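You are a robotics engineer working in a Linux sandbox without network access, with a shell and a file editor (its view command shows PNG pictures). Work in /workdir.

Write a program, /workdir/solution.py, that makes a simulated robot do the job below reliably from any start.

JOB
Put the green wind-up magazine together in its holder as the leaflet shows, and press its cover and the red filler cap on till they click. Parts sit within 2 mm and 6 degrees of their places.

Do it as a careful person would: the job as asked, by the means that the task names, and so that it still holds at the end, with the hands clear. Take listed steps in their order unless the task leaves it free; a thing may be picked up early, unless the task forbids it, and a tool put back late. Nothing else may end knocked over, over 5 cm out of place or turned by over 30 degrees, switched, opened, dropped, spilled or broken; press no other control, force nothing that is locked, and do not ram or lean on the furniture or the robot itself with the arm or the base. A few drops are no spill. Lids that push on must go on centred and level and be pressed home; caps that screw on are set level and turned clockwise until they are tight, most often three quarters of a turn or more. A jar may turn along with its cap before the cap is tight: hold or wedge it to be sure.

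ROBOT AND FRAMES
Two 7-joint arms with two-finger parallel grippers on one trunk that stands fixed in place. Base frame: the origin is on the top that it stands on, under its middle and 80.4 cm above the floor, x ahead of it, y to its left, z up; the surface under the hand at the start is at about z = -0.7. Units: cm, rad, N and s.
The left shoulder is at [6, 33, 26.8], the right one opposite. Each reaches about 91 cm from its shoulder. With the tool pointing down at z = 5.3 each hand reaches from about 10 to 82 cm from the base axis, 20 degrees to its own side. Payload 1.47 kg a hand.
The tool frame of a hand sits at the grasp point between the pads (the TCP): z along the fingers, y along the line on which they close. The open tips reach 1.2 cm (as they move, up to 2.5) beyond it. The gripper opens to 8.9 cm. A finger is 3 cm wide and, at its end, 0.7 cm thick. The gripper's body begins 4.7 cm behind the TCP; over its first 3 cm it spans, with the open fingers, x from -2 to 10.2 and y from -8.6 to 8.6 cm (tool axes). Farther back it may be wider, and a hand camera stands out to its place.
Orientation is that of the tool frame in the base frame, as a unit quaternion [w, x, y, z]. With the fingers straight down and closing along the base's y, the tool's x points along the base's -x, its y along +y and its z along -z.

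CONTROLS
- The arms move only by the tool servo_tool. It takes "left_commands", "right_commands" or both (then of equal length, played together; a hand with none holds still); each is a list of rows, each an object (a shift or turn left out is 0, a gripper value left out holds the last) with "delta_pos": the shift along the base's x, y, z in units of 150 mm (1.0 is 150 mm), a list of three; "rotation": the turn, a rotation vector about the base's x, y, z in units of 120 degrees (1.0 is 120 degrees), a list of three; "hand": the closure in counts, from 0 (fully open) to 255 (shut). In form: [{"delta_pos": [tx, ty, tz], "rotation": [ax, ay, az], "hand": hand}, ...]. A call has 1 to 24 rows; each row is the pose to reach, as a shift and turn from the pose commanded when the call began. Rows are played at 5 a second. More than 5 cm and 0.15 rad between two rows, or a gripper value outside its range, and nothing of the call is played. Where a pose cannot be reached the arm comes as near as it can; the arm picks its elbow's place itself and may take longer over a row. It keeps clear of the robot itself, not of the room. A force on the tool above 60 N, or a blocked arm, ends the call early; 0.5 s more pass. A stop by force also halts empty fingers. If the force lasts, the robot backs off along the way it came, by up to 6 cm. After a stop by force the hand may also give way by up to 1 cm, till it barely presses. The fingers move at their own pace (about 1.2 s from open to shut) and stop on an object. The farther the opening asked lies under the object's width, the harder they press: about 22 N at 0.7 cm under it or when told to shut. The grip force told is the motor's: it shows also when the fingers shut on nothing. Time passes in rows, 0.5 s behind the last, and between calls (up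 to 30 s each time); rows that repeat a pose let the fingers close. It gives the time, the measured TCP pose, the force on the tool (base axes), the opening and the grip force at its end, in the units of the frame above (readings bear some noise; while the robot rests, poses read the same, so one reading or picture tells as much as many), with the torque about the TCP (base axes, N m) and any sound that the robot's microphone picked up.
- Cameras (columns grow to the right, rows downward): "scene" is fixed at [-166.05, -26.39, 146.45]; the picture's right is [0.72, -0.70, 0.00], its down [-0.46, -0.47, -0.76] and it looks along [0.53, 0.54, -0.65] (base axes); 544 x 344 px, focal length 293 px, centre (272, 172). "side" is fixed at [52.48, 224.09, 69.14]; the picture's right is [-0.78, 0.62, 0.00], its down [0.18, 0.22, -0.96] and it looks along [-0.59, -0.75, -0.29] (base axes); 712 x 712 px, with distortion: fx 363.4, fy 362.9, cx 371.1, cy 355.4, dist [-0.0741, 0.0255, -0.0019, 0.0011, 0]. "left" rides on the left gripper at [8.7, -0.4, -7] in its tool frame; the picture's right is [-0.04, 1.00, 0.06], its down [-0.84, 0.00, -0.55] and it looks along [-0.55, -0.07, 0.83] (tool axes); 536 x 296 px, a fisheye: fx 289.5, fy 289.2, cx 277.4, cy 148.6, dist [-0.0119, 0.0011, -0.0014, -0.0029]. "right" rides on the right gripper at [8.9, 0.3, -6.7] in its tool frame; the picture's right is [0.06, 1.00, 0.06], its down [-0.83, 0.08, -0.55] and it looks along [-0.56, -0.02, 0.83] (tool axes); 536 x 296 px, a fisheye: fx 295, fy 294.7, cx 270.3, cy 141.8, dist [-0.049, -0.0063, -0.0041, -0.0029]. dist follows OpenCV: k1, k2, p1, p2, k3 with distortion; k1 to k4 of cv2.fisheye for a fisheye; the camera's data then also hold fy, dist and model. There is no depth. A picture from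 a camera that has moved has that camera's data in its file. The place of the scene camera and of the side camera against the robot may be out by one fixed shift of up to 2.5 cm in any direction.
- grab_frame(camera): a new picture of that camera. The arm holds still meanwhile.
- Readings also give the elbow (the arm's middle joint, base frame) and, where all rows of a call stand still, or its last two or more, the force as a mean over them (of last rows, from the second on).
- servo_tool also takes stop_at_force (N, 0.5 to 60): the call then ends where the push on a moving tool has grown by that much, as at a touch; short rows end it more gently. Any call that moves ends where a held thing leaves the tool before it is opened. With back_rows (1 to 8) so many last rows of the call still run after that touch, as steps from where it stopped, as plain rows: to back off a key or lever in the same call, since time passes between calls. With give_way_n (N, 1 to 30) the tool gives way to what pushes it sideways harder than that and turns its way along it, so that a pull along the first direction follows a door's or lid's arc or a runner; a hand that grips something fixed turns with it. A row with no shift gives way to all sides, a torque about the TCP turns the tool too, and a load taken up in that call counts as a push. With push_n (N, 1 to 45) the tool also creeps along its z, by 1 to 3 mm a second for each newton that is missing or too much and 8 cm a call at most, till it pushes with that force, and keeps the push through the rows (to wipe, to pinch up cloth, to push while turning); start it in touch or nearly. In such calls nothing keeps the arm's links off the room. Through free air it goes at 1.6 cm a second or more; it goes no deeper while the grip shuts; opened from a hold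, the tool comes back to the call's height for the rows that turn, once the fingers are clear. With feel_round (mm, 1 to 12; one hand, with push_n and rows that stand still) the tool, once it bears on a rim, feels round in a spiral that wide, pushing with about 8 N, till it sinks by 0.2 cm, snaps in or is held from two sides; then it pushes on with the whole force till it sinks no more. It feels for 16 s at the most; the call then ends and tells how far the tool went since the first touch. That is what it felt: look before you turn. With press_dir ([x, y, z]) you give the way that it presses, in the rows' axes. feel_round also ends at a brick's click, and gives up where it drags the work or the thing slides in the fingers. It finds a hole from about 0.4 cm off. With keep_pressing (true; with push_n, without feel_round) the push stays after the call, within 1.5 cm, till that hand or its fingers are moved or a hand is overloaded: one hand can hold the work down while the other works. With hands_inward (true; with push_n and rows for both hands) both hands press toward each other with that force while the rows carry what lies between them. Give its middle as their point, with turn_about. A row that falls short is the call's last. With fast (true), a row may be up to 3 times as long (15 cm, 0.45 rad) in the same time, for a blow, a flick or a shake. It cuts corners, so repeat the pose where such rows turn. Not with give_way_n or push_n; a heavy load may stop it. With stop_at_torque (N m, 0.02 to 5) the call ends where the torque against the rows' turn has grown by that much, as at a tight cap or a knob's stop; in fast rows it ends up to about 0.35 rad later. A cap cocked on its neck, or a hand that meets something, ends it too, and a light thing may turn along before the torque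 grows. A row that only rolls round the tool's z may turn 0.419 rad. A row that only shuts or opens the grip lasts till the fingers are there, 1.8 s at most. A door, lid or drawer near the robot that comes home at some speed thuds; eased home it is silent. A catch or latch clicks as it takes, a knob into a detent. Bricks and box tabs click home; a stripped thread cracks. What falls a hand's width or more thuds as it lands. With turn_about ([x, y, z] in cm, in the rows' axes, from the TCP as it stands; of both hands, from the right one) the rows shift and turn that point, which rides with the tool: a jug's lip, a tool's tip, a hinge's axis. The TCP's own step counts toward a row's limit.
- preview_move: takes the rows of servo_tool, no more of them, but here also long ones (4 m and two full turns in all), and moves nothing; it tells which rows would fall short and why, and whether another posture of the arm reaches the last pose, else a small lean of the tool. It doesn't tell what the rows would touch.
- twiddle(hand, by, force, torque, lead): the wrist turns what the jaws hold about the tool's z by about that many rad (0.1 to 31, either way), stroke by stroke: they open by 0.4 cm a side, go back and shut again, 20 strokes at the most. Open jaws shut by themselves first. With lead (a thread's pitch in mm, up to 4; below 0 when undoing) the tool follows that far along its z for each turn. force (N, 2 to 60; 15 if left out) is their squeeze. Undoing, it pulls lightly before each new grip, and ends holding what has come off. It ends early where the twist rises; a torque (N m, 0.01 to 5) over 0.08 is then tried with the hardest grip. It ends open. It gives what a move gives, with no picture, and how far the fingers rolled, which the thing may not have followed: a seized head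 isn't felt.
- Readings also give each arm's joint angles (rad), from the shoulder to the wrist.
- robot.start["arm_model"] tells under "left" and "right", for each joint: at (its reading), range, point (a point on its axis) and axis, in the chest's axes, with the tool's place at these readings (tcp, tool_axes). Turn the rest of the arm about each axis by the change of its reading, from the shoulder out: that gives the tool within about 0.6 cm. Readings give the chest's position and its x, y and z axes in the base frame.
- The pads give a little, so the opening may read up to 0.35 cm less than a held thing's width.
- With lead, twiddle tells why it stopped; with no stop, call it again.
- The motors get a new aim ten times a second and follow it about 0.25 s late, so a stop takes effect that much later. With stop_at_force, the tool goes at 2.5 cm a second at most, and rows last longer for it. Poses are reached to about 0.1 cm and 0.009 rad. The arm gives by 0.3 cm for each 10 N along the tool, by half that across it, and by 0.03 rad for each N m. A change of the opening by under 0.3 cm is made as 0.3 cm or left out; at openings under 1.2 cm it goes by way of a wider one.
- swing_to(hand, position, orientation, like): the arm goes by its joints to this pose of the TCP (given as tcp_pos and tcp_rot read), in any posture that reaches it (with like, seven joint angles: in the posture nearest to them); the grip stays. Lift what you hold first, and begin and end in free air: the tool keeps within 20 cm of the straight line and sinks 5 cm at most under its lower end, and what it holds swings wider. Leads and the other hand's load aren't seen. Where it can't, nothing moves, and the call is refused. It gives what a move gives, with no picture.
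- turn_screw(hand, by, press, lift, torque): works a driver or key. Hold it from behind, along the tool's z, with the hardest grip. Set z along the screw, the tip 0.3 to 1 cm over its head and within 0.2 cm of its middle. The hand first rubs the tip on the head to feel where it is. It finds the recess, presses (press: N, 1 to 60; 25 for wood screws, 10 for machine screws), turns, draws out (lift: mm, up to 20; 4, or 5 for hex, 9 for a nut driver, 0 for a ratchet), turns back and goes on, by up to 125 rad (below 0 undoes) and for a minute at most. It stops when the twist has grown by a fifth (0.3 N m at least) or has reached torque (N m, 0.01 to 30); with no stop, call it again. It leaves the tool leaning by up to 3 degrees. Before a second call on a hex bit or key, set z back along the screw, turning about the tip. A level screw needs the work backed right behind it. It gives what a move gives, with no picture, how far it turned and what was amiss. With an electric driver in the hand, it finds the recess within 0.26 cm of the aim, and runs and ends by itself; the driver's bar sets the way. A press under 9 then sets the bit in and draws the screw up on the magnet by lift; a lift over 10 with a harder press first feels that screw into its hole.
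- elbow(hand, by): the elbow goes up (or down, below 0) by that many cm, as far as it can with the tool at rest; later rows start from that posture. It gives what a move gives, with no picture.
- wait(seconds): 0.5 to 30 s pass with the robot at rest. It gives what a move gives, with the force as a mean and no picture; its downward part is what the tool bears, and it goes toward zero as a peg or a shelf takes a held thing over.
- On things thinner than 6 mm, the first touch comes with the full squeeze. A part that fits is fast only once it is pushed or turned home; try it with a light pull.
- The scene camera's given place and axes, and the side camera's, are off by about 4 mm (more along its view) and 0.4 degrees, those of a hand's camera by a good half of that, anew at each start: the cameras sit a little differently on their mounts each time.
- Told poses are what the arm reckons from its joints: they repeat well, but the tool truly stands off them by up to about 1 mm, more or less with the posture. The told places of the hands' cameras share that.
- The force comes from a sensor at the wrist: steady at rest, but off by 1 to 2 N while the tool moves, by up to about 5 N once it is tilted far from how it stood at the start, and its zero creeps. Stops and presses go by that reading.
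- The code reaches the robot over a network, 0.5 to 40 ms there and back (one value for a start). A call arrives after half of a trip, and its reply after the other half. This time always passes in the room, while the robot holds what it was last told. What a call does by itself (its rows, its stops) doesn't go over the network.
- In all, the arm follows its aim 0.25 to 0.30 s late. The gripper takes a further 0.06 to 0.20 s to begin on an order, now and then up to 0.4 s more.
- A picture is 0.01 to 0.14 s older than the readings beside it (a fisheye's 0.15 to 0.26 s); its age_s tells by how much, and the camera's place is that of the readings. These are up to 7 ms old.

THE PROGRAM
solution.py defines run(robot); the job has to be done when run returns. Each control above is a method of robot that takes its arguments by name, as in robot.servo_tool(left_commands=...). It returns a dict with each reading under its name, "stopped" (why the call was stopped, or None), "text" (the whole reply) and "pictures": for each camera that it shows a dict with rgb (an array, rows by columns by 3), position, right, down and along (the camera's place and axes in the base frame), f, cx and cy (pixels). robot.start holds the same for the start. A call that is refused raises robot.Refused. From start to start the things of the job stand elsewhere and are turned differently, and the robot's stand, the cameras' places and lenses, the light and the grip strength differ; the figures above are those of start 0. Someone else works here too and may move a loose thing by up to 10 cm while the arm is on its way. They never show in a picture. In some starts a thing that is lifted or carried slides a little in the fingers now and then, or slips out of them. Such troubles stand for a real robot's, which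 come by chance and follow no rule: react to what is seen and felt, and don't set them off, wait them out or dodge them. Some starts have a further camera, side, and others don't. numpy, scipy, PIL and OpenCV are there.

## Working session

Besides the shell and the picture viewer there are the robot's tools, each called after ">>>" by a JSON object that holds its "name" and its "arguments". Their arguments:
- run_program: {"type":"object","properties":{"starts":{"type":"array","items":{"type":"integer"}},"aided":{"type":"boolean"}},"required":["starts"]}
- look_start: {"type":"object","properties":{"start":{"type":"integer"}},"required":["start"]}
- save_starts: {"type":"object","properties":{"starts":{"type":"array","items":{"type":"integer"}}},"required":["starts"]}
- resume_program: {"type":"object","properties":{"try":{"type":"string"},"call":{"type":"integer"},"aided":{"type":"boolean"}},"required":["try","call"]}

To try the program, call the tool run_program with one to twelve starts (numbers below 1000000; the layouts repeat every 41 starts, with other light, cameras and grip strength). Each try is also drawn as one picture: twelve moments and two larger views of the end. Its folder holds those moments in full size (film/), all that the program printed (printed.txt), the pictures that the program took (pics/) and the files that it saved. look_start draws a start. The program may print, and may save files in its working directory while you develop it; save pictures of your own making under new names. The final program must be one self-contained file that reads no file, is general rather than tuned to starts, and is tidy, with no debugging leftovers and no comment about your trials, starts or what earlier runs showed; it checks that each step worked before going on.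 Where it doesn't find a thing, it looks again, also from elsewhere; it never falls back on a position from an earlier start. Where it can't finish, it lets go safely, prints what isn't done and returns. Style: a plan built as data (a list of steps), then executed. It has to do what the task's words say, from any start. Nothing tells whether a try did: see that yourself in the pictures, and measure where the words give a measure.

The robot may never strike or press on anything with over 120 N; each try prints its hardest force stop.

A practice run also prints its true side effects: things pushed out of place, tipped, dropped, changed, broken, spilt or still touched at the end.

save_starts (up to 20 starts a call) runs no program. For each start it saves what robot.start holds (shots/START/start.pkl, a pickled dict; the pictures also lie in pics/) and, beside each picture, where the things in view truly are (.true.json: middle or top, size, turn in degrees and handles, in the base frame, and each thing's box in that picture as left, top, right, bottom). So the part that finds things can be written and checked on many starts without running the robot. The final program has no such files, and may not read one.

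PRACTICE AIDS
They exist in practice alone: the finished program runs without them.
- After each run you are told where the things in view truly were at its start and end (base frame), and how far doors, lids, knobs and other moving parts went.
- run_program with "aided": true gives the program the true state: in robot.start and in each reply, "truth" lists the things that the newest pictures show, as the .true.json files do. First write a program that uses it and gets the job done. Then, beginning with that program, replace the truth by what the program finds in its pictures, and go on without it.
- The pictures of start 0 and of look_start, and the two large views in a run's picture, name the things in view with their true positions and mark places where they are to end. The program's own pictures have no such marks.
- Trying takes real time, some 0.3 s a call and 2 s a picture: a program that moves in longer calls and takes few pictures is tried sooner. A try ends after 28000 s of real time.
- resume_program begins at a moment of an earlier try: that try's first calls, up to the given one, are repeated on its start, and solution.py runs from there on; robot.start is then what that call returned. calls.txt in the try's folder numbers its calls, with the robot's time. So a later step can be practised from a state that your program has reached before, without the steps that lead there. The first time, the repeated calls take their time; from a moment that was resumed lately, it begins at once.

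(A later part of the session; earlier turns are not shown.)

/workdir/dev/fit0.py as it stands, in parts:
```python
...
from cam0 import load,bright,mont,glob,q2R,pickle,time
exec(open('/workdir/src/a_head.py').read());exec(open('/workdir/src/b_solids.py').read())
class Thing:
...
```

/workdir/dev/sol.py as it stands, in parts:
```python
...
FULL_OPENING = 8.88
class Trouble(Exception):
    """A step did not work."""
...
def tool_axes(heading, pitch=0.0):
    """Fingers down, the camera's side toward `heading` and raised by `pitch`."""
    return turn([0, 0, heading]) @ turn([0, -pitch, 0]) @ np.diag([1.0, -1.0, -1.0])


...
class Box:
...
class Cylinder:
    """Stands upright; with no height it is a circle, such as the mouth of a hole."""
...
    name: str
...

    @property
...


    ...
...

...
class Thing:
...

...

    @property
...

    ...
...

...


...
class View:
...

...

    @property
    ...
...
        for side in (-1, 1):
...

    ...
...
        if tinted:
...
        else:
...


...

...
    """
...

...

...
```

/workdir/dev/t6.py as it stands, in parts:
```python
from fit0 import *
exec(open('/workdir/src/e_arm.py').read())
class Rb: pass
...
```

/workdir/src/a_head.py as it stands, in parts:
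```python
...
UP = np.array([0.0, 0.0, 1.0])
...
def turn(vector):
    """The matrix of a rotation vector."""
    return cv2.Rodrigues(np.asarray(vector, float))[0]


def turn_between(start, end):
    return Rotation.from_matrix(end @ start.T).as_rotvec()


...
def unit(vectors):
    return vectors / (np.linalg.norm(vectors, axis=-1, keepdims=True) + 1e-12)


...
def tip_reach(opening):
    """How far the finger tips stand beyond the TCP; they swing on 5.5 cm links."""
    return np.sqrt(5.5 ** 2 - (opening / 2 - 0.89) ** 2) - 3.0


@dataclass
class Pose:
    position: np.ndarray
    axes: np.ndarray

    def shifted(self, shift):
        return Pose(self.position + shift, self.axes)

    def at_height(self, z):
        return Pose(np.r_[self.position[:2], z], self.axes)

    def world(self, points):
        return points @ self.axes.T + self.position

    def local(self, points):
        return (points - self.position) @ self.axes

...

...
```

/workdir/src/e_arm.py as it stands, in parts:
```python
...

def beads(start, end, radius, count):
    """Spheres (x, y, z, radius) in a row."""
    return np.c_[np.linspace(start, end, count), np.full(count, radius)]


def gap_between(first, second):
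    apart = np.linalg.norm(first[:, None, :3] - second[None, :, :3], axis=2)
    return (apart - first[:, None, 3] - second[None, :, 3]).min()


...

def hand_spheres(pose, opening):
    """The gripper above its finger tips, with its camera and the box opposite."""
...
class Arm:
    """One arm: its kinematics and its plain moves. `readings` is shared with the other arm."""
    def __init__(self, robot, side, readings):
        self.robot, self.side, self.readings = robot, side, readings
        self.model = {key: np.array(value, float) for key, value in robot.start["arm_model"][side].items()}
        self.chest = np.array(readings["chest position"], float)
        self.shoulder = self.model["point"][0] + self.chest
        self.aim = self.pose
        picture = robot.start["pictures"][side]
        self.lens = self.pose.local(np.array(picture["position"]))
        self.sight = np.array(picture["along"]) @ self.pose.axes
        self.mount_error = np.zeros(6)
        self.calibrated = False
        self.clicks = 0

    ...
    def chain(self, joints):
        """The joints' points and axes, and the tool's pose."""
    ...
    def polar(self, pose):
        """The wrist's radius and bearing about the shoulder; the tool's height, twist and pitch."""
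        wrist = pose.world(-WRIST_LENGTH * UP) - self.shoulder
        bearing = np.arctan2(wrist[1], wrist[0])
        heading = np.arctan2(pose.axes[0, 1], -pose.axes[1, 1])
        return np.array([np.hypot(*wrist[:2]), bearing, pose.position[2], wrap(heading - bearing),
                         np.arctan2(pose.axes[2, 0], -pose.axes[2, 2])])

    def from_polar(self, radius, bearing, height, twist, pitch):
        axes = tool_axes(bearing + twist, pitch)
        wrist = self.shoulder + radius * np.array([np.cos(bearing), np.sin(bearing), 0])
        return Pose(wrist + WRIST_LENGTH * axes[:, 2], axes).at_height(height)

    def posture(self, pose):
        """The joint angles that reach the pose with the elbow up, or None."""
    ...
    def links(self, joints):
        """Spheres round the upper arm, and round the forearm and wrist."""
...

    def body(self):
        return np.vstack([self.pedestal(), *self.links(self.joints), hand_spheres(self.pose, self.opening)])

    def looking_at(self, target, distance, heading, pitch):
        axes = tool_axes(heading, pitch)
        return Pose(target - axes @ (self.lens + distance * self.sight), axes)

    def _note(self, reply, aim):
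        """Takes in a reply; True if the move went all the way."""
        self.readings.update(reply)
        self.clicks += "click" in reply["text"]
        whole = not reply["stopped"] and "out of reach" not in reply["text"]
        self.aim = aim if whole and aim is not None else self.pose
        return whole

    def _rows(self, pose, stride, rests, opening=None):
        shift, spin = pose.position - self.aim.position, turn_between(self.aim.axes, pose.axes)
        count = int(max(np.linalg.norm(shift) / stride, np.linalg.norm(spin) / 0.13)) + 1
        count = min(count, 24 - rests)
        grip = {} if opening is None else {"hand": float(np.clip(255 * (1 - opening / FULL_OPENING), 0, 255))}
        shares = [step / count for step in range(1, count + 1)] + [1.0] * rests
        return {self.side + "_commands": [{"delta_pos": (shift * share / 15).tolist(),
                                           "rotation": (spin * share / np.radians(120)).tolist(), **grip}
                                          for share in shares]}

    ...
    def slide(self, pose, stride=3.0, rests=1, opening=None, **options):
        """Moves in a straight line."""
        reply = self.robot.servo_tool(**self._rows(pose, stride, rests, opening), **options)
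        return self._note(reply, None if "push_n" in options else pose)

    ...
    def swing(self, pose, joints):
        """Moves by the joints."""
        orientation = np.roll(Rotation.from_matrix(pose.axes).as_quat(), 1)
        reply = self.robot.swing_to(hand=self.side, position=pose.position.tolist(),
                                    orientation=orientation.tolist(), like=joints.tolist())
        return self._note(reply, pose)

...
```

View /workdir/dev/a.png

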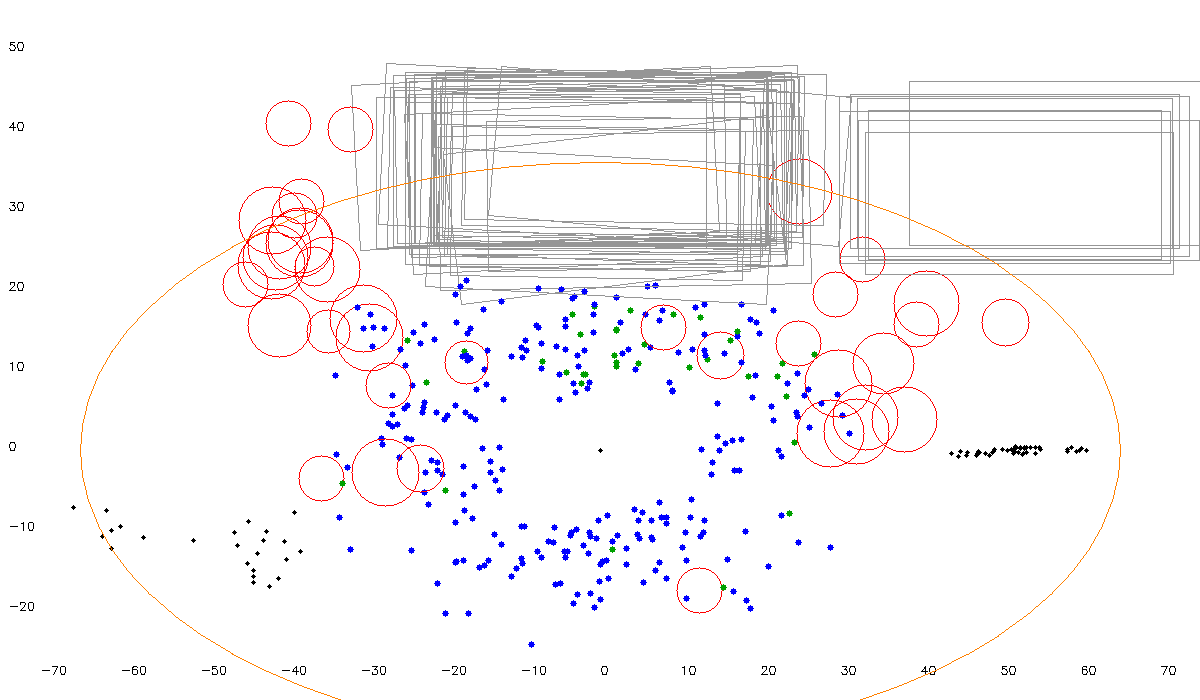

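```bash
cd /workdir && python - <<'E'
import re
a=open('src/a_head.py').read()
e=open('src/e_arm.py').read()
i=e.index('@dataclass\nclass Pose');j=e.index('def beads')
pose=e[i:j]
e=e[:i]+e[j:]
a+='\n\n'+pose.rstrip()+'''

    def carry(self, inner):
        """The pose that `inner`, given in this frame, has outside it."""
        return Pose(self.world(inner.position), self.axes @ inner.axes)

    def inverse(self):
        return Pose(self.local(np.zeros(3)), self.axes.T)
'''
e=e.replace('''MAST = np.vstack([beads([0, 0, 1], [0, 0, 6], 4.8, 3), beads([-8, 0, 10], [4.5, 0, 10], 3.0, 6),
                  beads([-2, 0, 12], [-15, 0, 68], 2.4, 20), beads([-12, -4, 76], [-12, 4, 76], 6.0, 3)])''',
'''MAST = np.vstack([beads([0, 0, 1], [0, 0, 6], 5.0, 3), beads([-8, 0, 10], [4.0, 0, 10], 3.4, 6),
                  beads([-2, 0, 12], [-15, 0, 70], 2.4, 20), beads([-12, -4, 79], [-12, 4, 79], 6.5, 3)])''')
e=e.replace('''    def _rows(self''','''    def _rows(self''')
e+='''
    def raise_elbow(self):
        self._note(self.robot.elbow(hand=self.side, by=30), self.aim)
'''
open('src/a_head.py','w').write(a);open('src/e_arm.py','w').write(e)
E
cat > src/c_shapes.py <<'E'
# ---------------------------------------------------------------- the kit

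@dataclass(eq=False)
class Shape:
    """Solids at the kit's nominal size. `tint` weighs the log colours that set it off from its ground."""
    name: str
    solids: list
    tint: tuple = None
    spacing: float = 0.15

    @property
    def top(self):
        return self.solids[0].high[2]


def gear(name, hub, disc, tint=None):
    return Shape(name, [Cylinder(hub, (0.57, 1.875)), Cylinder(disc, (0, 0.57)), Cylinder(0.295, (1.875, 1.875))], tint)


CORNERS = list(product((-1, 1), (-1, 1)))
PINS = [(-7.119, 0), (-3.483, 0), (-0.761, -1.144), (1.341, 0)]
FILLER_HOLE = (5.19, -0.19)
FLOOR, RIM = 0.25, 1.06

HOLDER = Shape("holder", [
    Box((-10.68, 10.68), (-4.513, 4.513), (-0.87, 0)),
    *[Box((3.5 * i, 6.45 * i), (2.97 * j, 4.015 * j), (0, 0.55)) for i, j in CORNERS],
    *[Box((8.54 * i, 9.58 * i), (1.58 * j, 2.76 * j), (0, 0.3)) for i, j in CORNERS],
    *[Cylinder(0.336, (0, 0.175), (9.808 * i, 3.733 * j)) for i, j in CORNERS]], (1, -0.3, -0.7), 0.35)
SHELL = Shape("shell", [
    Box((-8.47, 8.47), (-2.89, 2.89), (0, FLOOR)),
    *[Box((-8.47, 8.47), (2.65 * j, 2.89 * j), (0, RIM)) for j in (-1, 1)],
    *[Box((-8.47, -8.23), (1.35 * j, 2.89 * j), (0, RIM)) for j in (-1, 1)],
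    Box((8.23, 8.47), (-2.89, 1.06), (0, RIM)), Box((8.0, 8.14), (-2.4, 0.6), (0, 1.28)),
    Box((-6.8, 2.2), (2.46, 2.6), (0, 1.28)), Box((-6.8, 7.6), (-2.6, -2.46), (0, 1.28)),
    Box((3.42, 7.6), (0.9, 1.1), (0, 0.88)), Box((3.42, 7.6), (2.4, 2.6), (0, 0.88)),
    Box((3.9, 7.1), (0.3, 0.5), (0, 0.88)), Box((3.9, 7.1), (-2.22, -2.03), (0, 0.88)),
    Box((3.33, 3.53), (-1.65, -0.05), (0, 0.88)), Box((7.43, 7.65), (-1.65, -0.05), (0, 0.88)),
    *[Cylinder(0.2, (2.08, 2.08), pin) for pin in PINS]], (-1.6, 1.6, 0), 0.3)
DRUM = gear("spring drum", 1.648, 1.92)
WHEEL = gear("winding wheel", 0.85, 1.72)
IDLER = gear("idler gear", 0.71, 1.02, (-0.7, 0, 0.7))
FEED = gear("feed gear", 1.0, 1.33)
TUBE = Shape("orange feed tube", [Box((-2.95, 2.3), (-0.6, 0.6), (0, 1.875)),
                                  Box((2.2, 2.95), (-0.53, 0.53), (0.2, 1.4))], (0.7, 0, -0.7))
BALLAST = Shape("ballast weight", [Box((-1.9, 1.9), (-1.1, 1.1), (0, 1.875))])
COVER = Shape("green magazine cover", [Box((-8.47, 8.47), (-2.88, 2.88), (0, 1.585)),
                                       Cylinder(0.824, (1.585, 1.585), FILLER_HOLE)], (-0.3, 1.5, -1.2), 0.25)
CAP = Shape("red filler cap", [Cylinder(0.905, (0.56, 1.56)), Cylinder(1.134, (0.33, 0.56))], (0.7, -0.7, 0))

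X, Y, Z, YAW, SCALE, STRETCH, ROLL, NOD = range(8)


class Thing:
    """A shape at a place. SCALE is the size of its ground plan and STRETCH that of its height."""

    def __init__(self, shape, position, yaw=0.0, size=(1.0, 1.0)):
        self.shape, self.state = shape, np.r_[position, yaw, size, 0.0, 0.0]

    @property
    def position(self):
        return self.state[:3].copy()

    @property
    def size(self):
        return self.state[[SCALE, STRETCH]]

    @property
    def pose(self):
        return Pose(self.position, turn(self.state[YAW] * UP) @ turn([self.state[ROLL], self.state[NOD], 0]))

    def moved_to(self, pose):
        moved = Thing(self.shape, pose.position, turn_between(np.eye(3), pose.axes)[2], self.size)
        moved.state[ROLL:] = turn_between(np.eye(3), moved.pose.axes.T @ pose.axes)[:2]
        return moved

    def world(self, points):
        return self.pose.world(points * self.size[[0, 0, 1]])

    def local(self, points):
        return self.pose.local(points) / self.size[[0, 0, 1]]

    def edges(self, eye, spacing=None):
        eye = self.local(eye)
        return np.concatenate([solid.edges(eye, spacing or self.shape.spacing) for solid in self.shape.solids])

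    def hides(self, points, eye, grow=-0.015):
        points, eye = self.local(points), self.local(eye)
        return np.any([solid.hides(points, eye, grow) for solid in self.shape.solids], axis=0)

    def spheres(self):
        """Its upper edges, as spheres of no radius."""
        points = self.world(self.edges(self.position + 500 * UP, 0.7)[:, 0])
        return np.c_[points, np.zeros(len(points))]

    def free(self, doubt, *indices):
        """Unknowns for `fit`."""
        return [(self.state, index, doubt) for index in indices]
E
cat > src/d_fit.py <<'E'
# ---------------------------------------------------------------- measuring

def sample(image, pixels, interpolation=cv2.INTER_LINEAR):
    grid = pixels.reshape(len(pixels), -1, 2).astype(np.float32)
    found = cv2.remap(image, grid, None, interpolation, borderMode=cv2.BORDER_REPLICATE)
    return found.reshape(pixels.shape[:-1] + image.shape[2:])


class View:
    """A picture of a hand camera, with the pose of the hand that took it."""

    def __init__(self, picture, tool, opening, mount_error):
        self.picture, self.tool, self.opening, self.mount_error = picture, tool, opening, mount_error
        self.axes = np.array([picture["right"], picture["down"], picture["along"]], float).T
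        colours = np.asarray(picture["rgb"], np.float32)
        self.image = cv2.GaussianBlur(colours / colours.mean(), (0, 0), 0.6)

    @property
    def eye(self):
        return self.picture["position"] + self.axes @ self.mount_error[:3]

    def project(self, points):
        lens = self.picture
        ray = (points - self.eye) @ (self.axes @ turn(self.mount_error[3:]))
        off_axis = np.hypot(ray[..., 0], ray[..., 1]) + 1e-9
        angle = np.minimum(np.arctan2(off_axis, ray[..., 2]), 1.3)
        spread = angle * np.polyval([*lens["dist"][3::-1], 1], angle ** 2) / off_axis
        return ray[..., :2] * spread[..., None] * (lens["f"], lens["fy"]) + (lens["cx"], lens["cy"])

    def sees(self, points):
        """Which points are in the picture and not behind the fingers."""
        pixels = self.project(points)
        seen = np.all((pixels > 4) & (pixels < np.array(self.image.shape[1::-1]) - 5), axis=1)
        seen &= unit(points - self.eye) @ self.axes[:, 2] > 0.55
        points, eye = self.tool.local(points), self.tool.local(self.eye)
        half, end = self.opening / 2, tip_reach(self.opening)
        for side in (-1, 1):
            seen &= ~Box((-1.5, 1.5), (side * half, side * (half + 1.1)), (end - 5, end)).hides(points, eye, 0.2)
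        return seen & ~Box((-1.5, 1.5), (-9, 9), (-15, end - 4.5)).hides(points, eye, 0.2)

    def visible_edges(self, thing, around):
        edges = thing.edges(self.eye)
        points = thing.world(edges[:, 0])
        seen = self.sees(points) & ~thing.hides(points, self.eye)
        for other in around:
            if other is not thing:
                seen &= ~other.hides(points, self.eye, -0.015 if other.shape in (HOLDER, SHELL) else 0.1)
        return edges[seen]

    def match(self, thing, edges, reach, tinted):
        """Searches across each edge; gives the pixels found, the directions searched and weights."""
        pixels, ahead, outside = self.project(thing.world(edges[:, :1] + edges * [[0], [0.01], [0.01]])).swapaxes(0, 1)
        along = unit(ahead - pixels)
        across = along[:, ::-1] * (1, -1)
        across *= np.where(((outside - pixels) * across).sum(1) < 0, -1, 1)[:, None]
        steps = np.arange(-reach - 1.5, reach + 1.6, 0.5)
        lines = pixels[:, None] + steps[:, None] * across[:, None]
        colours = np.mean([sample(self.image, lines + side * along[:, None], cv2.INTER_CUBIC)
                           for side in (-1.2, 0, 1.2)], axis=0)
        if tinted:
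            tint = ndimage.gaussian_filter1d(np.log(colours.clip(0) + 0.03) @ thing.shape.tint, 1.5, axis=1)
            slope = (tint[:, :-2] - tint[:, 2:]).clip(0)
        else:
            level = np.linalg.norm(colours.mean(1), axis=1, keepdims=True) + 0.1
            slope = np.linalg.norm(colours[:, 2:] - colours[:, :-2], axis=2) / level
        steps, triples = steps[2:-2], np.array([slope[:, :-2], slope[:, 1:-1], slope[:, 2:]])
        peaks = triples[1] * (triples.argmax(0) == 1) * np.exp(-(steps / reach) ** 2)
        best = peaks.argmax(1)
        before, peak, after = triples[:, np.arange(len(best)), best]
        offset = steps[best] + (0.25 * (after - before) / (2 * peak - before - after + 1e-9)).clip(-0.25, 0.25)
        return pixels + offset[:, None] * across, across, peaks.any(1) * peak ** 2 / (peak ** 2 + 0.05 ** 2)


def fit(views, things, unknowns, reaches, around=(), tinted=False):
    """Adjusts the unknowns (array, index, doubt) till the things' edges lie on those in the pictures.

    `reaches` are the search widths of the rounds in pixels. Gives the share of the edges that agree.
    """
    def values():
        return np.array([array[index] for array, index, _ in unknowns])

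    def misses():
        return np.concatenate([((view.project(thing.world(points)) - pixels) * across).sum(1)
                               for view, thing, points, pixels, across, _ in matches])

    first, trust = values(), np.array([doubt for _, _, doubt in unknowns]) ** -2.0
    for reach in reaches:
        matches = []
        for view, thing in product(views, things):
            edges = view.visible_edges(thing, {*things, *around})
            edges = edges[edges[:, 2].any(1)] if tinted else edges
            if len(edges):
                matches.append((view, thing, edges[:, 0], *view.match(thing, edges, reach, tinted)))
        if not matches:
            return 0.0
        strength, miss, slopes = np.concatenate([match[-1] for match in matches]), misses(), []
        for array, index, _ in unknowns:
            array[index] += 1e-5
            slopes.append((misses() - miss) / 1e-5)
            array[index] -= 1e-5
        slopes, step = np.array(slopes), np.zeros(len(unknowns))
        for _ in range(8):
            weighted = slopes * strength / (1 + ((miss + step @ slopes) / (0.3 * reach)) ** 2) ** 2
            step = -np.linalg.solve(weighted @ slopes.T + np.diag(trust), weighted @ miss + (values() - first) * trust)
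        for (array, index, _), change in zip(unknowns, step):
            array[index] += change
    return float(np.mean(strength * (np.abs(miss + step @ slopes) < 0.7)))
E
cat > src/f_space.py <<'E'
# ---------------------------------------------------------------- free space

COMPASS = np.array([[np.cos(angle), np.sin(angle)] for angle in np.radians(np.arange(0, 360, 5))])
GRID_CORNER, GRID_SHAPE = np.array([-40, -100, 0]), (140, 220, 46)
TALLEST = 30
AMPLE = 2.5


def tip_spheres(pose, opening):
    half, end = opening / 2 + 0.4, tip_reach(opening) - 0.4
    spheres = np.vstack([beads([-1.1, side * half, end - up], [1.1, side * half, end - up], 0.45 + 0.1 * up, 4)
                         for side in (-1, 1) for up in (0, 0.8, 2)])
    spheres[:, :3] = pose.world(spheres[:, :3])
    return spheres


class Space:
    """Where the arms may go: inside a convex fence, above what stands on the bench and clear of the robot."""

    def __init__(self, arms):
        self.arms, self.fence = arms, np.zeros(len(COMPASS))
        self.allow(np.vstack([MAST, *[arm.body() for arm in arms], *[[*arm.shoulder, 24] for arm in arms]]))
        self.set_relief(np.full(GRID_SHAPE[:2], TALLEST), 0.0)

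    def allow(self, spheres):
        self.fence = np.maximum(self.fence, (spheres[:, :2] @ COMPASS.T + spheres[:, 3:]).max(0))

    def set_relief(self, heights, bench):
        self.heights, self.corner = heights, GRID_CORNER + bench * UP
        solid = np.arange(GRID_SHAPE[2]) <= heights[..., None]
        self.distance = ndimage.distance_transform_edt(~solid) - (ndimage.distance_transform_edt(solid) - 1).clip(0)

    def above_relief(self, spheres):
        cells = (spheres[:, :3] - self.corner).T
        return (ndimage.map_coordinates(self.distance, cells, order=1, mode="nearest") - spheres[:, 3]).min()

    def room(self, arm, postures, opening, load=None):
        """The least gap that the arm leaves in these postures. `load` are points in the tool's frame."""
        fixed = np.vstack([MAST, *[other.body() for other in self.arms if other is not arm]])
        pedestal, least = arm.pedestal(), np.inf
        for joints in postures:
            tool = arm.chain(joints)[2]
            upper, lower = arm.links(joints)
            hand = hand_spheres(tool, opening)
            if load is not None:
                hand = np.vstack([hand, tip_spheres(tool, opening), np.c_[tool.world(load), np.zeros(len(load))]])
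            outer = np.vstack([lower[4:], hand])
            inside = (self.fence - outer[:, :2] @ COMPASS.T - outer[:, 3:]).min() + AMPLE
            least = min(least, inside, self.above_relief(outer), gap_between(outer, pedestal),
                        gap_between(np.vstack([upper, lower, hand]), fixed))
        return least

    def room_at(self, arm, poses, opening, load=None):
        postures = []
        for pose in poses:
            postures.append(arm.posture(pose))
            if postures[-1] is None:
                return -np.inf
        return self.room(arm, postures, opening, load)

    def route(self, arm, goal, load):
        """The lowest way to the goal that leaves ample room, else the roomiest: its room and its stops."""
        start, end = arm.polar(arm.aim), arm.polar(goal)
        lowest = max(start[2], end[2])
        wanted = min(AMPLE, self.room(arm, [arm.joints], arm.opening, load) - 0.3,
                     self.room_at(arm, [goal], arm.opening, load) - 0.3)
        best = -np.inf, []
        for height, bulge in product(np.r_[lowest, np.arange(lowest + 6, 47, 6)], (0, 7, -7, 15, -15)):
            hops = int(max(np.max(np.abs(end - start) / (9, 1.0, np.inf, 7, 0.35)), abs(bulge) / 4)) + 1
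            shares = np.linspace(0, 1, hops + 1)
            path = start + shares[:, None] * (end - start)
            path[:, 0] += bulge * np.sin(np.pi * shares)
            path[:, 2] = height
            poses = [arm.aim.at_height(height)][:int(height > start[2] + 0.2)]
            poses += [arm.from_polar(*place) for place in path[1:-1]]
            poses += [goal.at_height(height)][:int(height > end[2] + 0.2)] + [goal]
            postures = [arm.posture(pose) for pose in poses]
            if any(joints is None for joints in postures):
                continue
            room = np.inf
            for before, after in zip([arm.joints, *postures], postures):
                count = int(np.max(np.abs(after - before) * (12, 10, 6, 8, 4, 5, 2.5))) + 2
                room = min(room, self.room(arm, np.linspace(before, after, count)[1:], arm.opening, load))
                if room < best[0]:
                    break
            if room > best[0] + 0.1:
                best = room, list(zip(poses, postures))
            if best[0] >= wanted:
                break
        return best
E
cat > dev/build.sh <<'E'
#!/bin/bash
# usage: dev/build.sh [dev hook files...]
cd /workdir
python - "$@" <<'P'
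import sys,glob
parts=[open(f).read().rstrip()+'\n' for f in sorted(glob.glob('src/*.py'))+sys.argv[1:]]
open('solution.py','w').write('\n\n'.join(parts))
open('dev/sol.py','w').write('\n\n'.join(parts[:len(glob.glob('src/*.py'))]))
P
python -m py_compile solution.py && wc -l solution.py
E
chmod +x dev/build.sh
cat > dev/h_swing.py <<'E'
def run(robot):
    rd=dict(robot.start);L,R=[Arm(robot,h,rd) for h in('left','right')]
    for a in (R,):
        a.slide(a.aim.at_height(37),rests=0);print(rd['t'],a.joints)
        a.raise_elbow();print(rd['t'],a.joints,rd['text'][-300:])
    p=R.from_polar(60,-1.3,37,0,0);q=R.posture(p);q0=R.joints;t=rd['t']
    R.swing(p,q);print(t,rd['t'],q0,q,R.joints)
    p=R.from_polar(30,.6,37,1,0);q=R.posture(p);q0=R.joints;t=rd['t']
    R.swing(p,q);print(t,rd['t'],q0,q,R.joints)
    print(rd['text'])
E
sed -i 's/R.from_polar(60,-1.3,37,0,0)/R.from_polar(45,-0.2,37,0,0)/; s/R.from_polar(30,.6,37,1,0)/R.from_polar(30,1.0,37,1,0)/' dev/h_swing.py
dev/build.sh dev/h_swing.py
```

```text
624 solution.py
```

>>> {"name": "run_program", "arguments": {"starts": [4], "aided": true}}

```text
start 4: the program ran to its end; ended at 9 s after 4 calls; force stops 0; side effects: none; picture: runs/008_start4/film.png
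truly, at the start (base frame, cm): winding wheel middle [47.1, -10.5, 0.1], turned 171.0 degrees; spring drum middle [43.3, 4.2, 0.1], turned -96.0 degrees; idler gear middle [17.3, -11.4, 0.1], turned 158.0 degrees; feed gear middle [50.0, -4.5, 0.1], turned -116.0 degrees; orange feed tube middle [27.5, 17.0, 0.1], turned 46.0 degrees; green magazine cover middle [37.7, -0.4, -0.1], turned -24.0 degrees; red filler cap middle [39.5, 8.2, -0.1], turned -154.0 degrees; magazine leaflet middle [54.8, 16.1, 12.7], turned -47.0 degrees; yellow pellet bottle middle [22.9, -28.0, 6.3], turned 46.0 degrees; green magazine shell middle [27.7, -7.0, 1.0], turned -48.0 degrees; brass thumb nut middle [58.0, -40.8, 4.2], turned -48.0 degrees; grey loader cover middle [62.7, -45.3, 3.0], turned -48.0 degrees; black crank middle [63.5, -46.2, 4.8], turned -48.0 degrees; blue loader body middle [63.1, -45.8, 2.6], turned -48.0 degrees; brass thumb nut middle [66.8, -50.4, 4.2], turned -48.0 degrees
truly, at the end (base frame, cm): winding wheel middle [47.1, -10.5, 0.1], turned 171.0 degrees; spring drum middle [43.3, 4.2, 0.1], turned -96.0 degrees; idler gear middle [17.3, -11.4, 0.1], turned 158.0 degrees; feed gear middle [50.0, -4.5, 0.1], turned -116.0 degrees; orange feed tube middle [27.5, 17.0, 0.1], turned 46.0 degrees; ballast weight middle [10.8, 0.1, 0.1], turned -154.0 degrees; green magazine cover middle [37.7, -0.4, -0.1], turned -24.0 degrees; red filler cap middle [39.5, 8.2, -0.1], turned -154.0 degrees; magazine leaflet middle [54.8, 16.1, 12.7], turned -47.0 degrees; green magazine shell middle [27.7, -7.0, 1.0], turned -48.0 degrees; yellow pellet bottle middle [22.9, -28.0, 6.3], turned 46.0 degrees
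1.6 [ 1.155 -0.379 -0.62   1.929 -0.218  1.525 -2.562]
2.7 [ 0.92  -0.332 -0.443  1.932 -0.14   1.51  -2.637] ing: 8.89
right_grip_force: 0.0
right_joint angles: [0.92, -0.332, -0.443, 1.932, -0.14, 1.51, -2.637]
right_elbow: [4.7, -38.38, 56.09]
right hand out of reach, approached as far as the arm can: row 1
chest position: [0.01, 0.02, 26.8]
chest axes: [[1.0, 0.0, 0.0], [0.0, 1.0, 0.0], [0.0, 0.0, 1.0]]
2.7 6.4 [ 0.92  -0.332 -0.443  1.932 -0.14   1.51  -2.637] [-1.99986896e-01 -8.73068215e-02  3.12822890e-06  1.73108890e+00
 -1.43104986e-05  1.49777503e+00  7.12276499e-05] [-0.103 -0.087 -0.093  1.73  -0.005  1.497  0.003]
6.4 8.6 [-0.103 -0.087 -0.093  1.73  -0.005  1.497  0.003] [ 1.00003581e+00 -5.88114451e-01  8.83301093e-08  2.16384678e+00
 -6.01328332e-06  1.56580534e+00 -9.99896533e-01] [ 0.981 -0.585  0.014  2.159  0.009  1.571 -1.012]
t: 8.6
left_tcp_pos: [43.9, 14.46, 26.26]
left_tcp_rot: [0.0, 0.0, 1.0, 0.0]
left_contact_force: [0.1, -0.2, 0.1]
left_wrist_torque: [0.03, 0.01, 0.0]
left_opening: 8.89
left_grip_force: 0.0
left_joint angles: [0.82, -0.192, -0.34, 2.133, -0.068, 1.189, -2.63]
left_elbow: [6.8, 34.69, 56.5]
right_tcp_pos: [22.14, -7.71, 37.01]
right_tcp_rot: [0.0, 0.539, 0.842, -0.003]
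right_contact_force: [0.4, 0.0, 0.2]
right_wrist_torque: [0.01, 0.06, -0.01]
right_opening: 8.89
right_grip_force: 0.0
right_joint angles: [0.981, -0.585, 0.014, 2.159, 0.009, 1.571, -1.012]
right_elbow: [-0.59, -42.7, 54.09]
chest position: [0.01, 0.02, 26.8]
chest axes: [[1.0, 0.0, 0.0], [0.0, 1.0, 0.0], [0.0, 0.0, 1.0]]
```

View /workdir/runs/008_start4/film.png

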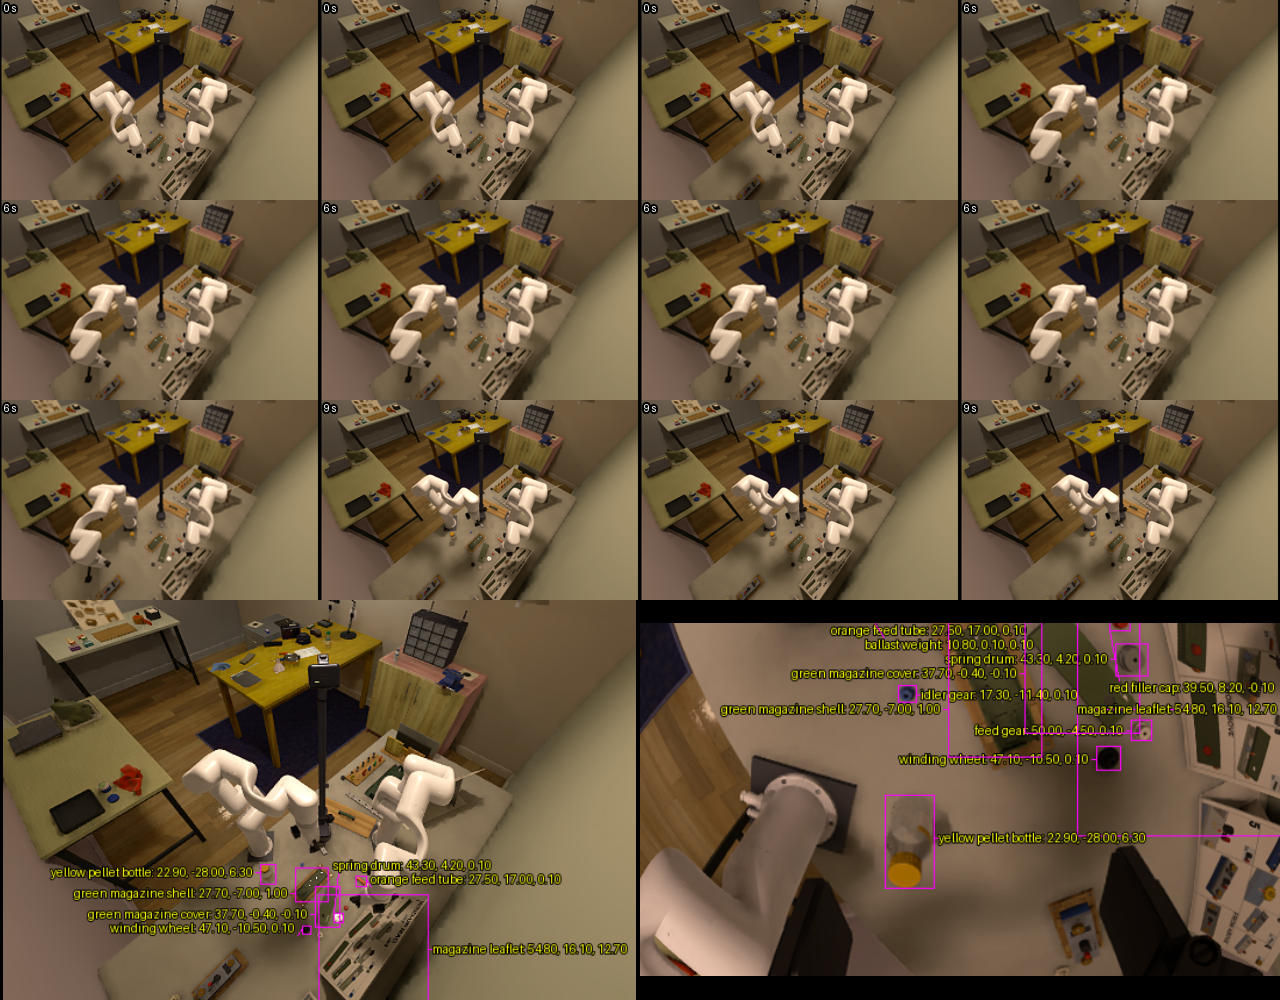

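```bash
cd /workdir && ls runs/008_start4/film; cat runs/008_start4/calls.txt | cut -c1-250
```

```text
00_0s.png
01_0s.png
02_0s.png
03_6s.png
04_6s.png
05_6s.png
06_6s.png
07_6s.png
08_6s.png
09_9s.png
10_9s.png
11_9s.png
1 1.6 s servo_tool
2 2.7 s elbow
3 6.4 s swing_to
4 8.6 s swing_to
```

```bash
cd /workdir
python - <<'E'
e=open('src/e_arm.py').read()
e=e[:e.index('\n    def raise_elbow')]
e+='''
    def rest(self):
        self._note(self.robot.wait(seconds=0.5), self.aim)

    def look(self):
        self.rest()
        picture = self.robot.grab_frame(camera=self.side)["pictures"][self.side]
        return View(picture, self.pose, self.opening, self.mount_error)
'''
e=e.replace('''        self.aim = self.pose
        picture''','''        self.aim, self.parking = self.pose, self.joints
        picture''')
e=e.replace('''    def body(self):
        return np.vstack([self.pedestal(), *self.links(self.joints), hand_spheres(self.pose, self.opening)])
''','''    def body(self, joints):
        return np.vstack([*self.links(joints), hand_spheres(self.chain(joints)[2], FULL_OPENING)])
''')
e=e.replace('''    def looking_at(self, target, distance, heading, pitch):
        axes = tool_axes(heading, pitch)
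''','''    def looking_at(self, target, distance, heading, slant):
        """The pose in which the camera aims at the target, `slant` off the vertical."""
        axes = tool_axes(heading, np.arctan2(-self.sight[0], self.sight[2]) - slant)
''')
open('src/e_arm.py','w').write(e)
f=open('src/f_space.py').read()
f=f.replace('''        self.allow(np.vstack([MAST, *[arm.body() for arm in arms], *[[*arm.shoulder, 24] for arm in arms]]))
''','''        for arm in arms:
            self.allow(np.vstack([arm.body(arm.joints), [*arm.shoulder, 24]]))
''')
f=f.replace('''        fixed = np.vstack([MAST, *[other.body() for other in self.arms if other is not arm]])
''','''        other = self.other(arm)
        fixed = np.vstack([MAST, other.pedestal(), other.body(other.parking)])
''')
f=f.replace('''    def allow(self''','''    def other(self, arm):
        return self.arms[arm is self.arms[0]]

    def allow(self''')
f=f.replace('"""The least gap that the arm leaves in these postures. `load` are points in the tool\'s frame."""','''"""The least gap that the arm leaves in these postures while the other arm is parked.

        With `load` (points in the tool's frame), these and the finger tips count too.
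        """''')
open('src/f_space.py','w').write(f)
E
cat > src/h_bench.py <<'E'
# ---------------------------------------------------------------- moving about and looking

NO_LOAD = np.zeros((0, 3))
SURVEY_HEIGHT = 46


class Bench:
    """The two arms, of which one works while the other is parked, and what they know of the bench."""

    def __init__(self, robot):
        readings = dict(robot.start)
        self.arms = [Arm(robot, side, readings) for side in ("right", "left")]
        self.space = Space(self.arms)
        self.working = None
        self.holder = self.shell = None
        self.level = -0.5
        self.overviews, self.loose, self.fitted = [], {}, {}

    @property
    def things(self):
        return [self.holder, self.shell, *self.loose.values(), *self.fitted.values()]

    def travel(self, arm, goal, load=NO_LOAD, least=-1.0):
        """Takes the hand to the goal; False if there is no way with that much room."""
        if self.working not in (None, arm):
            idle = self.working
            if not self.travel(idle, idle.chain(idle.parking)[2]):
                return False
        room, stops = self.space.route(arm, goal, load)
        if room < least:
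            return False
        self.working = arm
        for pose, joints in stops:
            if not arm.swing(pose, joints):
                raise Trouble(f"the {arm.side} arm was stopped on its way")
        return True

    def park(self, arm, work):
        """Moves the arm as far from the place of work as it may go."""
        column, places = beads(work + 20 * UP, work + 50 * UP, 0, 4), []
        for radius, bearing, twist in product((26, 33, 40), np.linspace(-1.5, 1.5, 11), (-2, 0, 2)):
            pose = arm.from_polar(radius, bearing, 44, twist, 0)
            joints = arm.posture(pose)
            if joints is not None and self.space.room(arm, [joints], FULL_OPENING) >= AMPLE:
                away = gap_between(arm.body(joints)[4:], column) + 0.1 * np.linalg.norm(pose.position - work)
                places.append((away - 0.5 * np.abs(joints - arm.joints).max(), pose))
        for _, pose in sorted(places, key=lambda place: -place[0])[:12]:
            if self.travel(arm, pose, least=0):
                break
        arm.parking, self.working = arm.joints, None

    def choose(self, offers):
        """The roomiest of `offers(arm)`, each (room, cost, choice); the working arm is preferred."""
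        best = -np.inf, None, None
        for arm in sorted(self.arms, key=lambda arm: arm is not self.working):
            for room, choice in offers(arm):
                if room >= AMPLE:
                    return room, arm, choice
                if room > best[0]:
                    best = room, arm, choice
        return best

    def view(self, target, distance, headings, slants=(0,), least=0.0):
        """A picture of the target from the first of these directions that leaves room, or None."""
        def offers(arm):
            for slant, heading in product(slants, headings):
                pose = arm.looking_at(target, distance, heading, slant)
                yield self.space.room_at(arm, [pose], FULL_OPENING, NO_LOAD), pose

        room, arm, pose = self.choose(offers)
        return arm.look() if room >= least and self.travel(arm, pose) else None

    def overview(self, spot, along):
        """Adds a picture from high above the spot, if possible with its width along that direction."""
        headings = along + np.radians([90, -90, 65, -65, 115, -115, 35, -35, 145, -145, 0, 180])
        view = self.view(np.r_[spot[:2], self.level], SURVEY_HEIGHT, headings, (0, 0.25), least=1.0)
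        if view:
            self.overviews.append(view)
        return view

    def find_holder(self):
        ahead = np.array([24.0, 6.0, 0.0])
        for arm in self.arms:
            arm.slide(arm.aim.at_height(TALLEST + 8), rests=0)
            arm.parking = arm.joints
        self.park(self.arms[1], ahead)
        for offset in ((0, 0), (0, 22), (0, -18), (12, 8), (-8, 0), (4, 40)):
            view = self.overview(ahead[:2] + offset, np.pi / 2)
            self.holder = view and spot_holder(view, self.level)
            if self.holder:
                break
        else:
            raise Trouble("the holder with the green shell was not found")
        self.shell = Thing(SHELL, self.holder.position, self.holder.state[YAW], self.holder.size)
        self.space.allow(np.c_[self.holder.pose.world(np.c_[COMPASS * (62, 34), 0 * COMPASS[:, 0]]), 0 * COMPASS[:, 0]])
        for arm in (self.working, self.space.other(self.working)):
            self.park(arm, self.holder.position)

    def survey(self):
        for spot in ((0, -12), (26, -8), (24, 13), (0, 13), (-26, 13), (-28, -8)):
            self.overview(self.holder.pose.world(np.r_[spot, 0]), self.holder.state[YAW])
        self.space.set_relief(carve_relief(self.overviews, self.level, self.things), self.level)

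    def calibration_views(self, arm):
        """Pictures of the holder from directions that differ as much as there is room for."""
        poses = [arm.looking_at(self.holder.position, 19, heading, slant)
                 for heading, slant in product(np.radians(np.arange(0, 360, 20)), (-0.05, 0.55))]
        poses = [pose for pose in poses if self.space.room_at(arm, [pose], FULL_OPENING, NO_LOAD) >= AMPLE]
        chosen = poses[:1]
        while len(chosen) < min(6, len(poses)):
            chosen.append(max(poses, key=lambda pose: min(
                np.linalg.norm((pose.axes - other.axes) * [[1], [1], [2.5]]) for other in chosen)))
        chosen.sort(key=lambda pose: arm.polar(pose)[3])
        return [arm.look() for pose in chosen if self.travel(arm, pose, least=1.5)]
E
sed -i 's/each (room, cost, choice); the working arm is preferred/each (room, choice), or the first with ample room; the working arm goes first/' src/h_bench.py
cat > dev/h_log.py <<'E'
import pickle,time,traceback
np.set_printoptions(precision=3,suppress=True,linewidth=200)
TRUTH={};TAG=['x'];COUNT=[0];LOG=open('log.txt','w')
def log(*a): print(*a,file=LOG,flush=True)
def note_truth(o):
    for x in o.get('truth') or []: TRUTH[x['name']]=x
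class Spy:
    def __init__(s,r): s.r=r;s.start=r.start;s.Refused=r.Refused;note_truth(r.start);s.n=0;s.last=r.start
    def __getattr__(s,name):
        def call(**k):
            try: o=getattr(s.r,name)(**k)
            except s.r.Refused as e: log('REFUSED',name,e);raise
            s.n+=1;note_truth(o)
            if 'left_tcp_pos' in o: s.last=o
            ex={a:v for a,v in o.items() if a not in('text','pictures','truth','t') and v is not None and not a.startswith(('left_','right_','chest','head')) and 'joints allow' not in a}
            h=k.get('hand') or k.get('camera') or('left' if 'left_commands' in k else 'right')
            if name=='grab_frame':
                COUNT[0]+=1;L=s.last;log(f'  #{s.n} pic {COUNT[0]:03d}_{TAG[0]}')
                pickle.dump(dict(pic=o['pictures'][h],hand=h,T=dict(TRUTH),read={a:v for a,v in L.items() if a.startswith(('left_','right_','chest'))}),open(f'{COUNT[0]:03d}_{TAG[0]}.pkl','wb'))
            elif name=='preview_move': log(f'  #{s.n} preview',ex)
            elif name!='wait' or ex: log(f'  #{s.n} t{o["t"]} {name[:5]} {h[0]}',o[h+'_tcp_pos'],'F',o[h+'_contact_force'],'w',o[h+'_opening'],o[h+'_grip_force'],{a:v for a,v in k.items() if a not in('hand','position','orientation','like','seconds') and 'commands' not in a} or '',ex or '')
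            return o
        return call
_route=Space.route
def route(s,arm,goal,load):
    t=time.process_time();r=_route(s,arm,goal,load);log(' route',arm.side,goal.position,'room %.1f'%r[0],len(r[1]),'%.1fs'%(time.process_time()-t));return r
Space.route=route
E
cat > dev/h_truth.py <<'E'
PART_NAMES=[s.name for s in(DRUM,WHEEL,IDLER,FEED,TUBE,BALLAST,COVER,CAP)]
def spot_holder(view,level):
    t=TRUTH.get('green magazine shell')
    if t is None or not view.sees(np.array([t['centre']]))[0]: return None
    s=t['size'][0]/16.94
    return Thing(HOLDER,t['centre'][:2]+[t['foot_top_z'][0]],np.radians(t['yaw']),(s,t['size'][2]/2.06))
def carve_relief(views,level,things):
    G=np.stack(np.meshgrid(*[np.arange(n) for n in GRID_SHAPE[:2]],indexing='ij'),-1)+GRID_CORNER[:2];H=np.zeros(GRID_SHAPE[:2])
    for n,t in TRUTH.items():
        if n in PART_NAMES or 'shell' in n or 'centre' not in t: continue
        L=(G-t['centre'][:2])@turn([0,0,np.radians(t['yaw'])])[:2,:2];m=(np.abs(L)<np.array(t['size'][:2])/2+.5).all(-1);h=t['foot_top_z'][1]-level
        if 'leaflet' in n: h=np.minimum(h,(L[...,1]/t['size'][1]+.5)*h*1.25+1)
        H=np.maximum(H,m*h)
    return H
E
cat > dev/h_collect.py <<'E'
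def run(robot):
    robot=Spy(robot);b=Bench(robot)
    TAG[0]='first';b.find_holder();n=len(b.overviews)
    TAG[0]='over';b.survey();TAG[0]='cal'
    a=b.arms[int(b.holder.position[1]>25)]
    print(n,len(b.overviews),a.side,len(b.calibration_views(a)),[a.chain(a.parking)[2].position.round() for a in b.arms])
E
dev/build.sh dev/h_log.py dev/h_truth.py dev/h_collect.py
```

```text
795 solution.py
```

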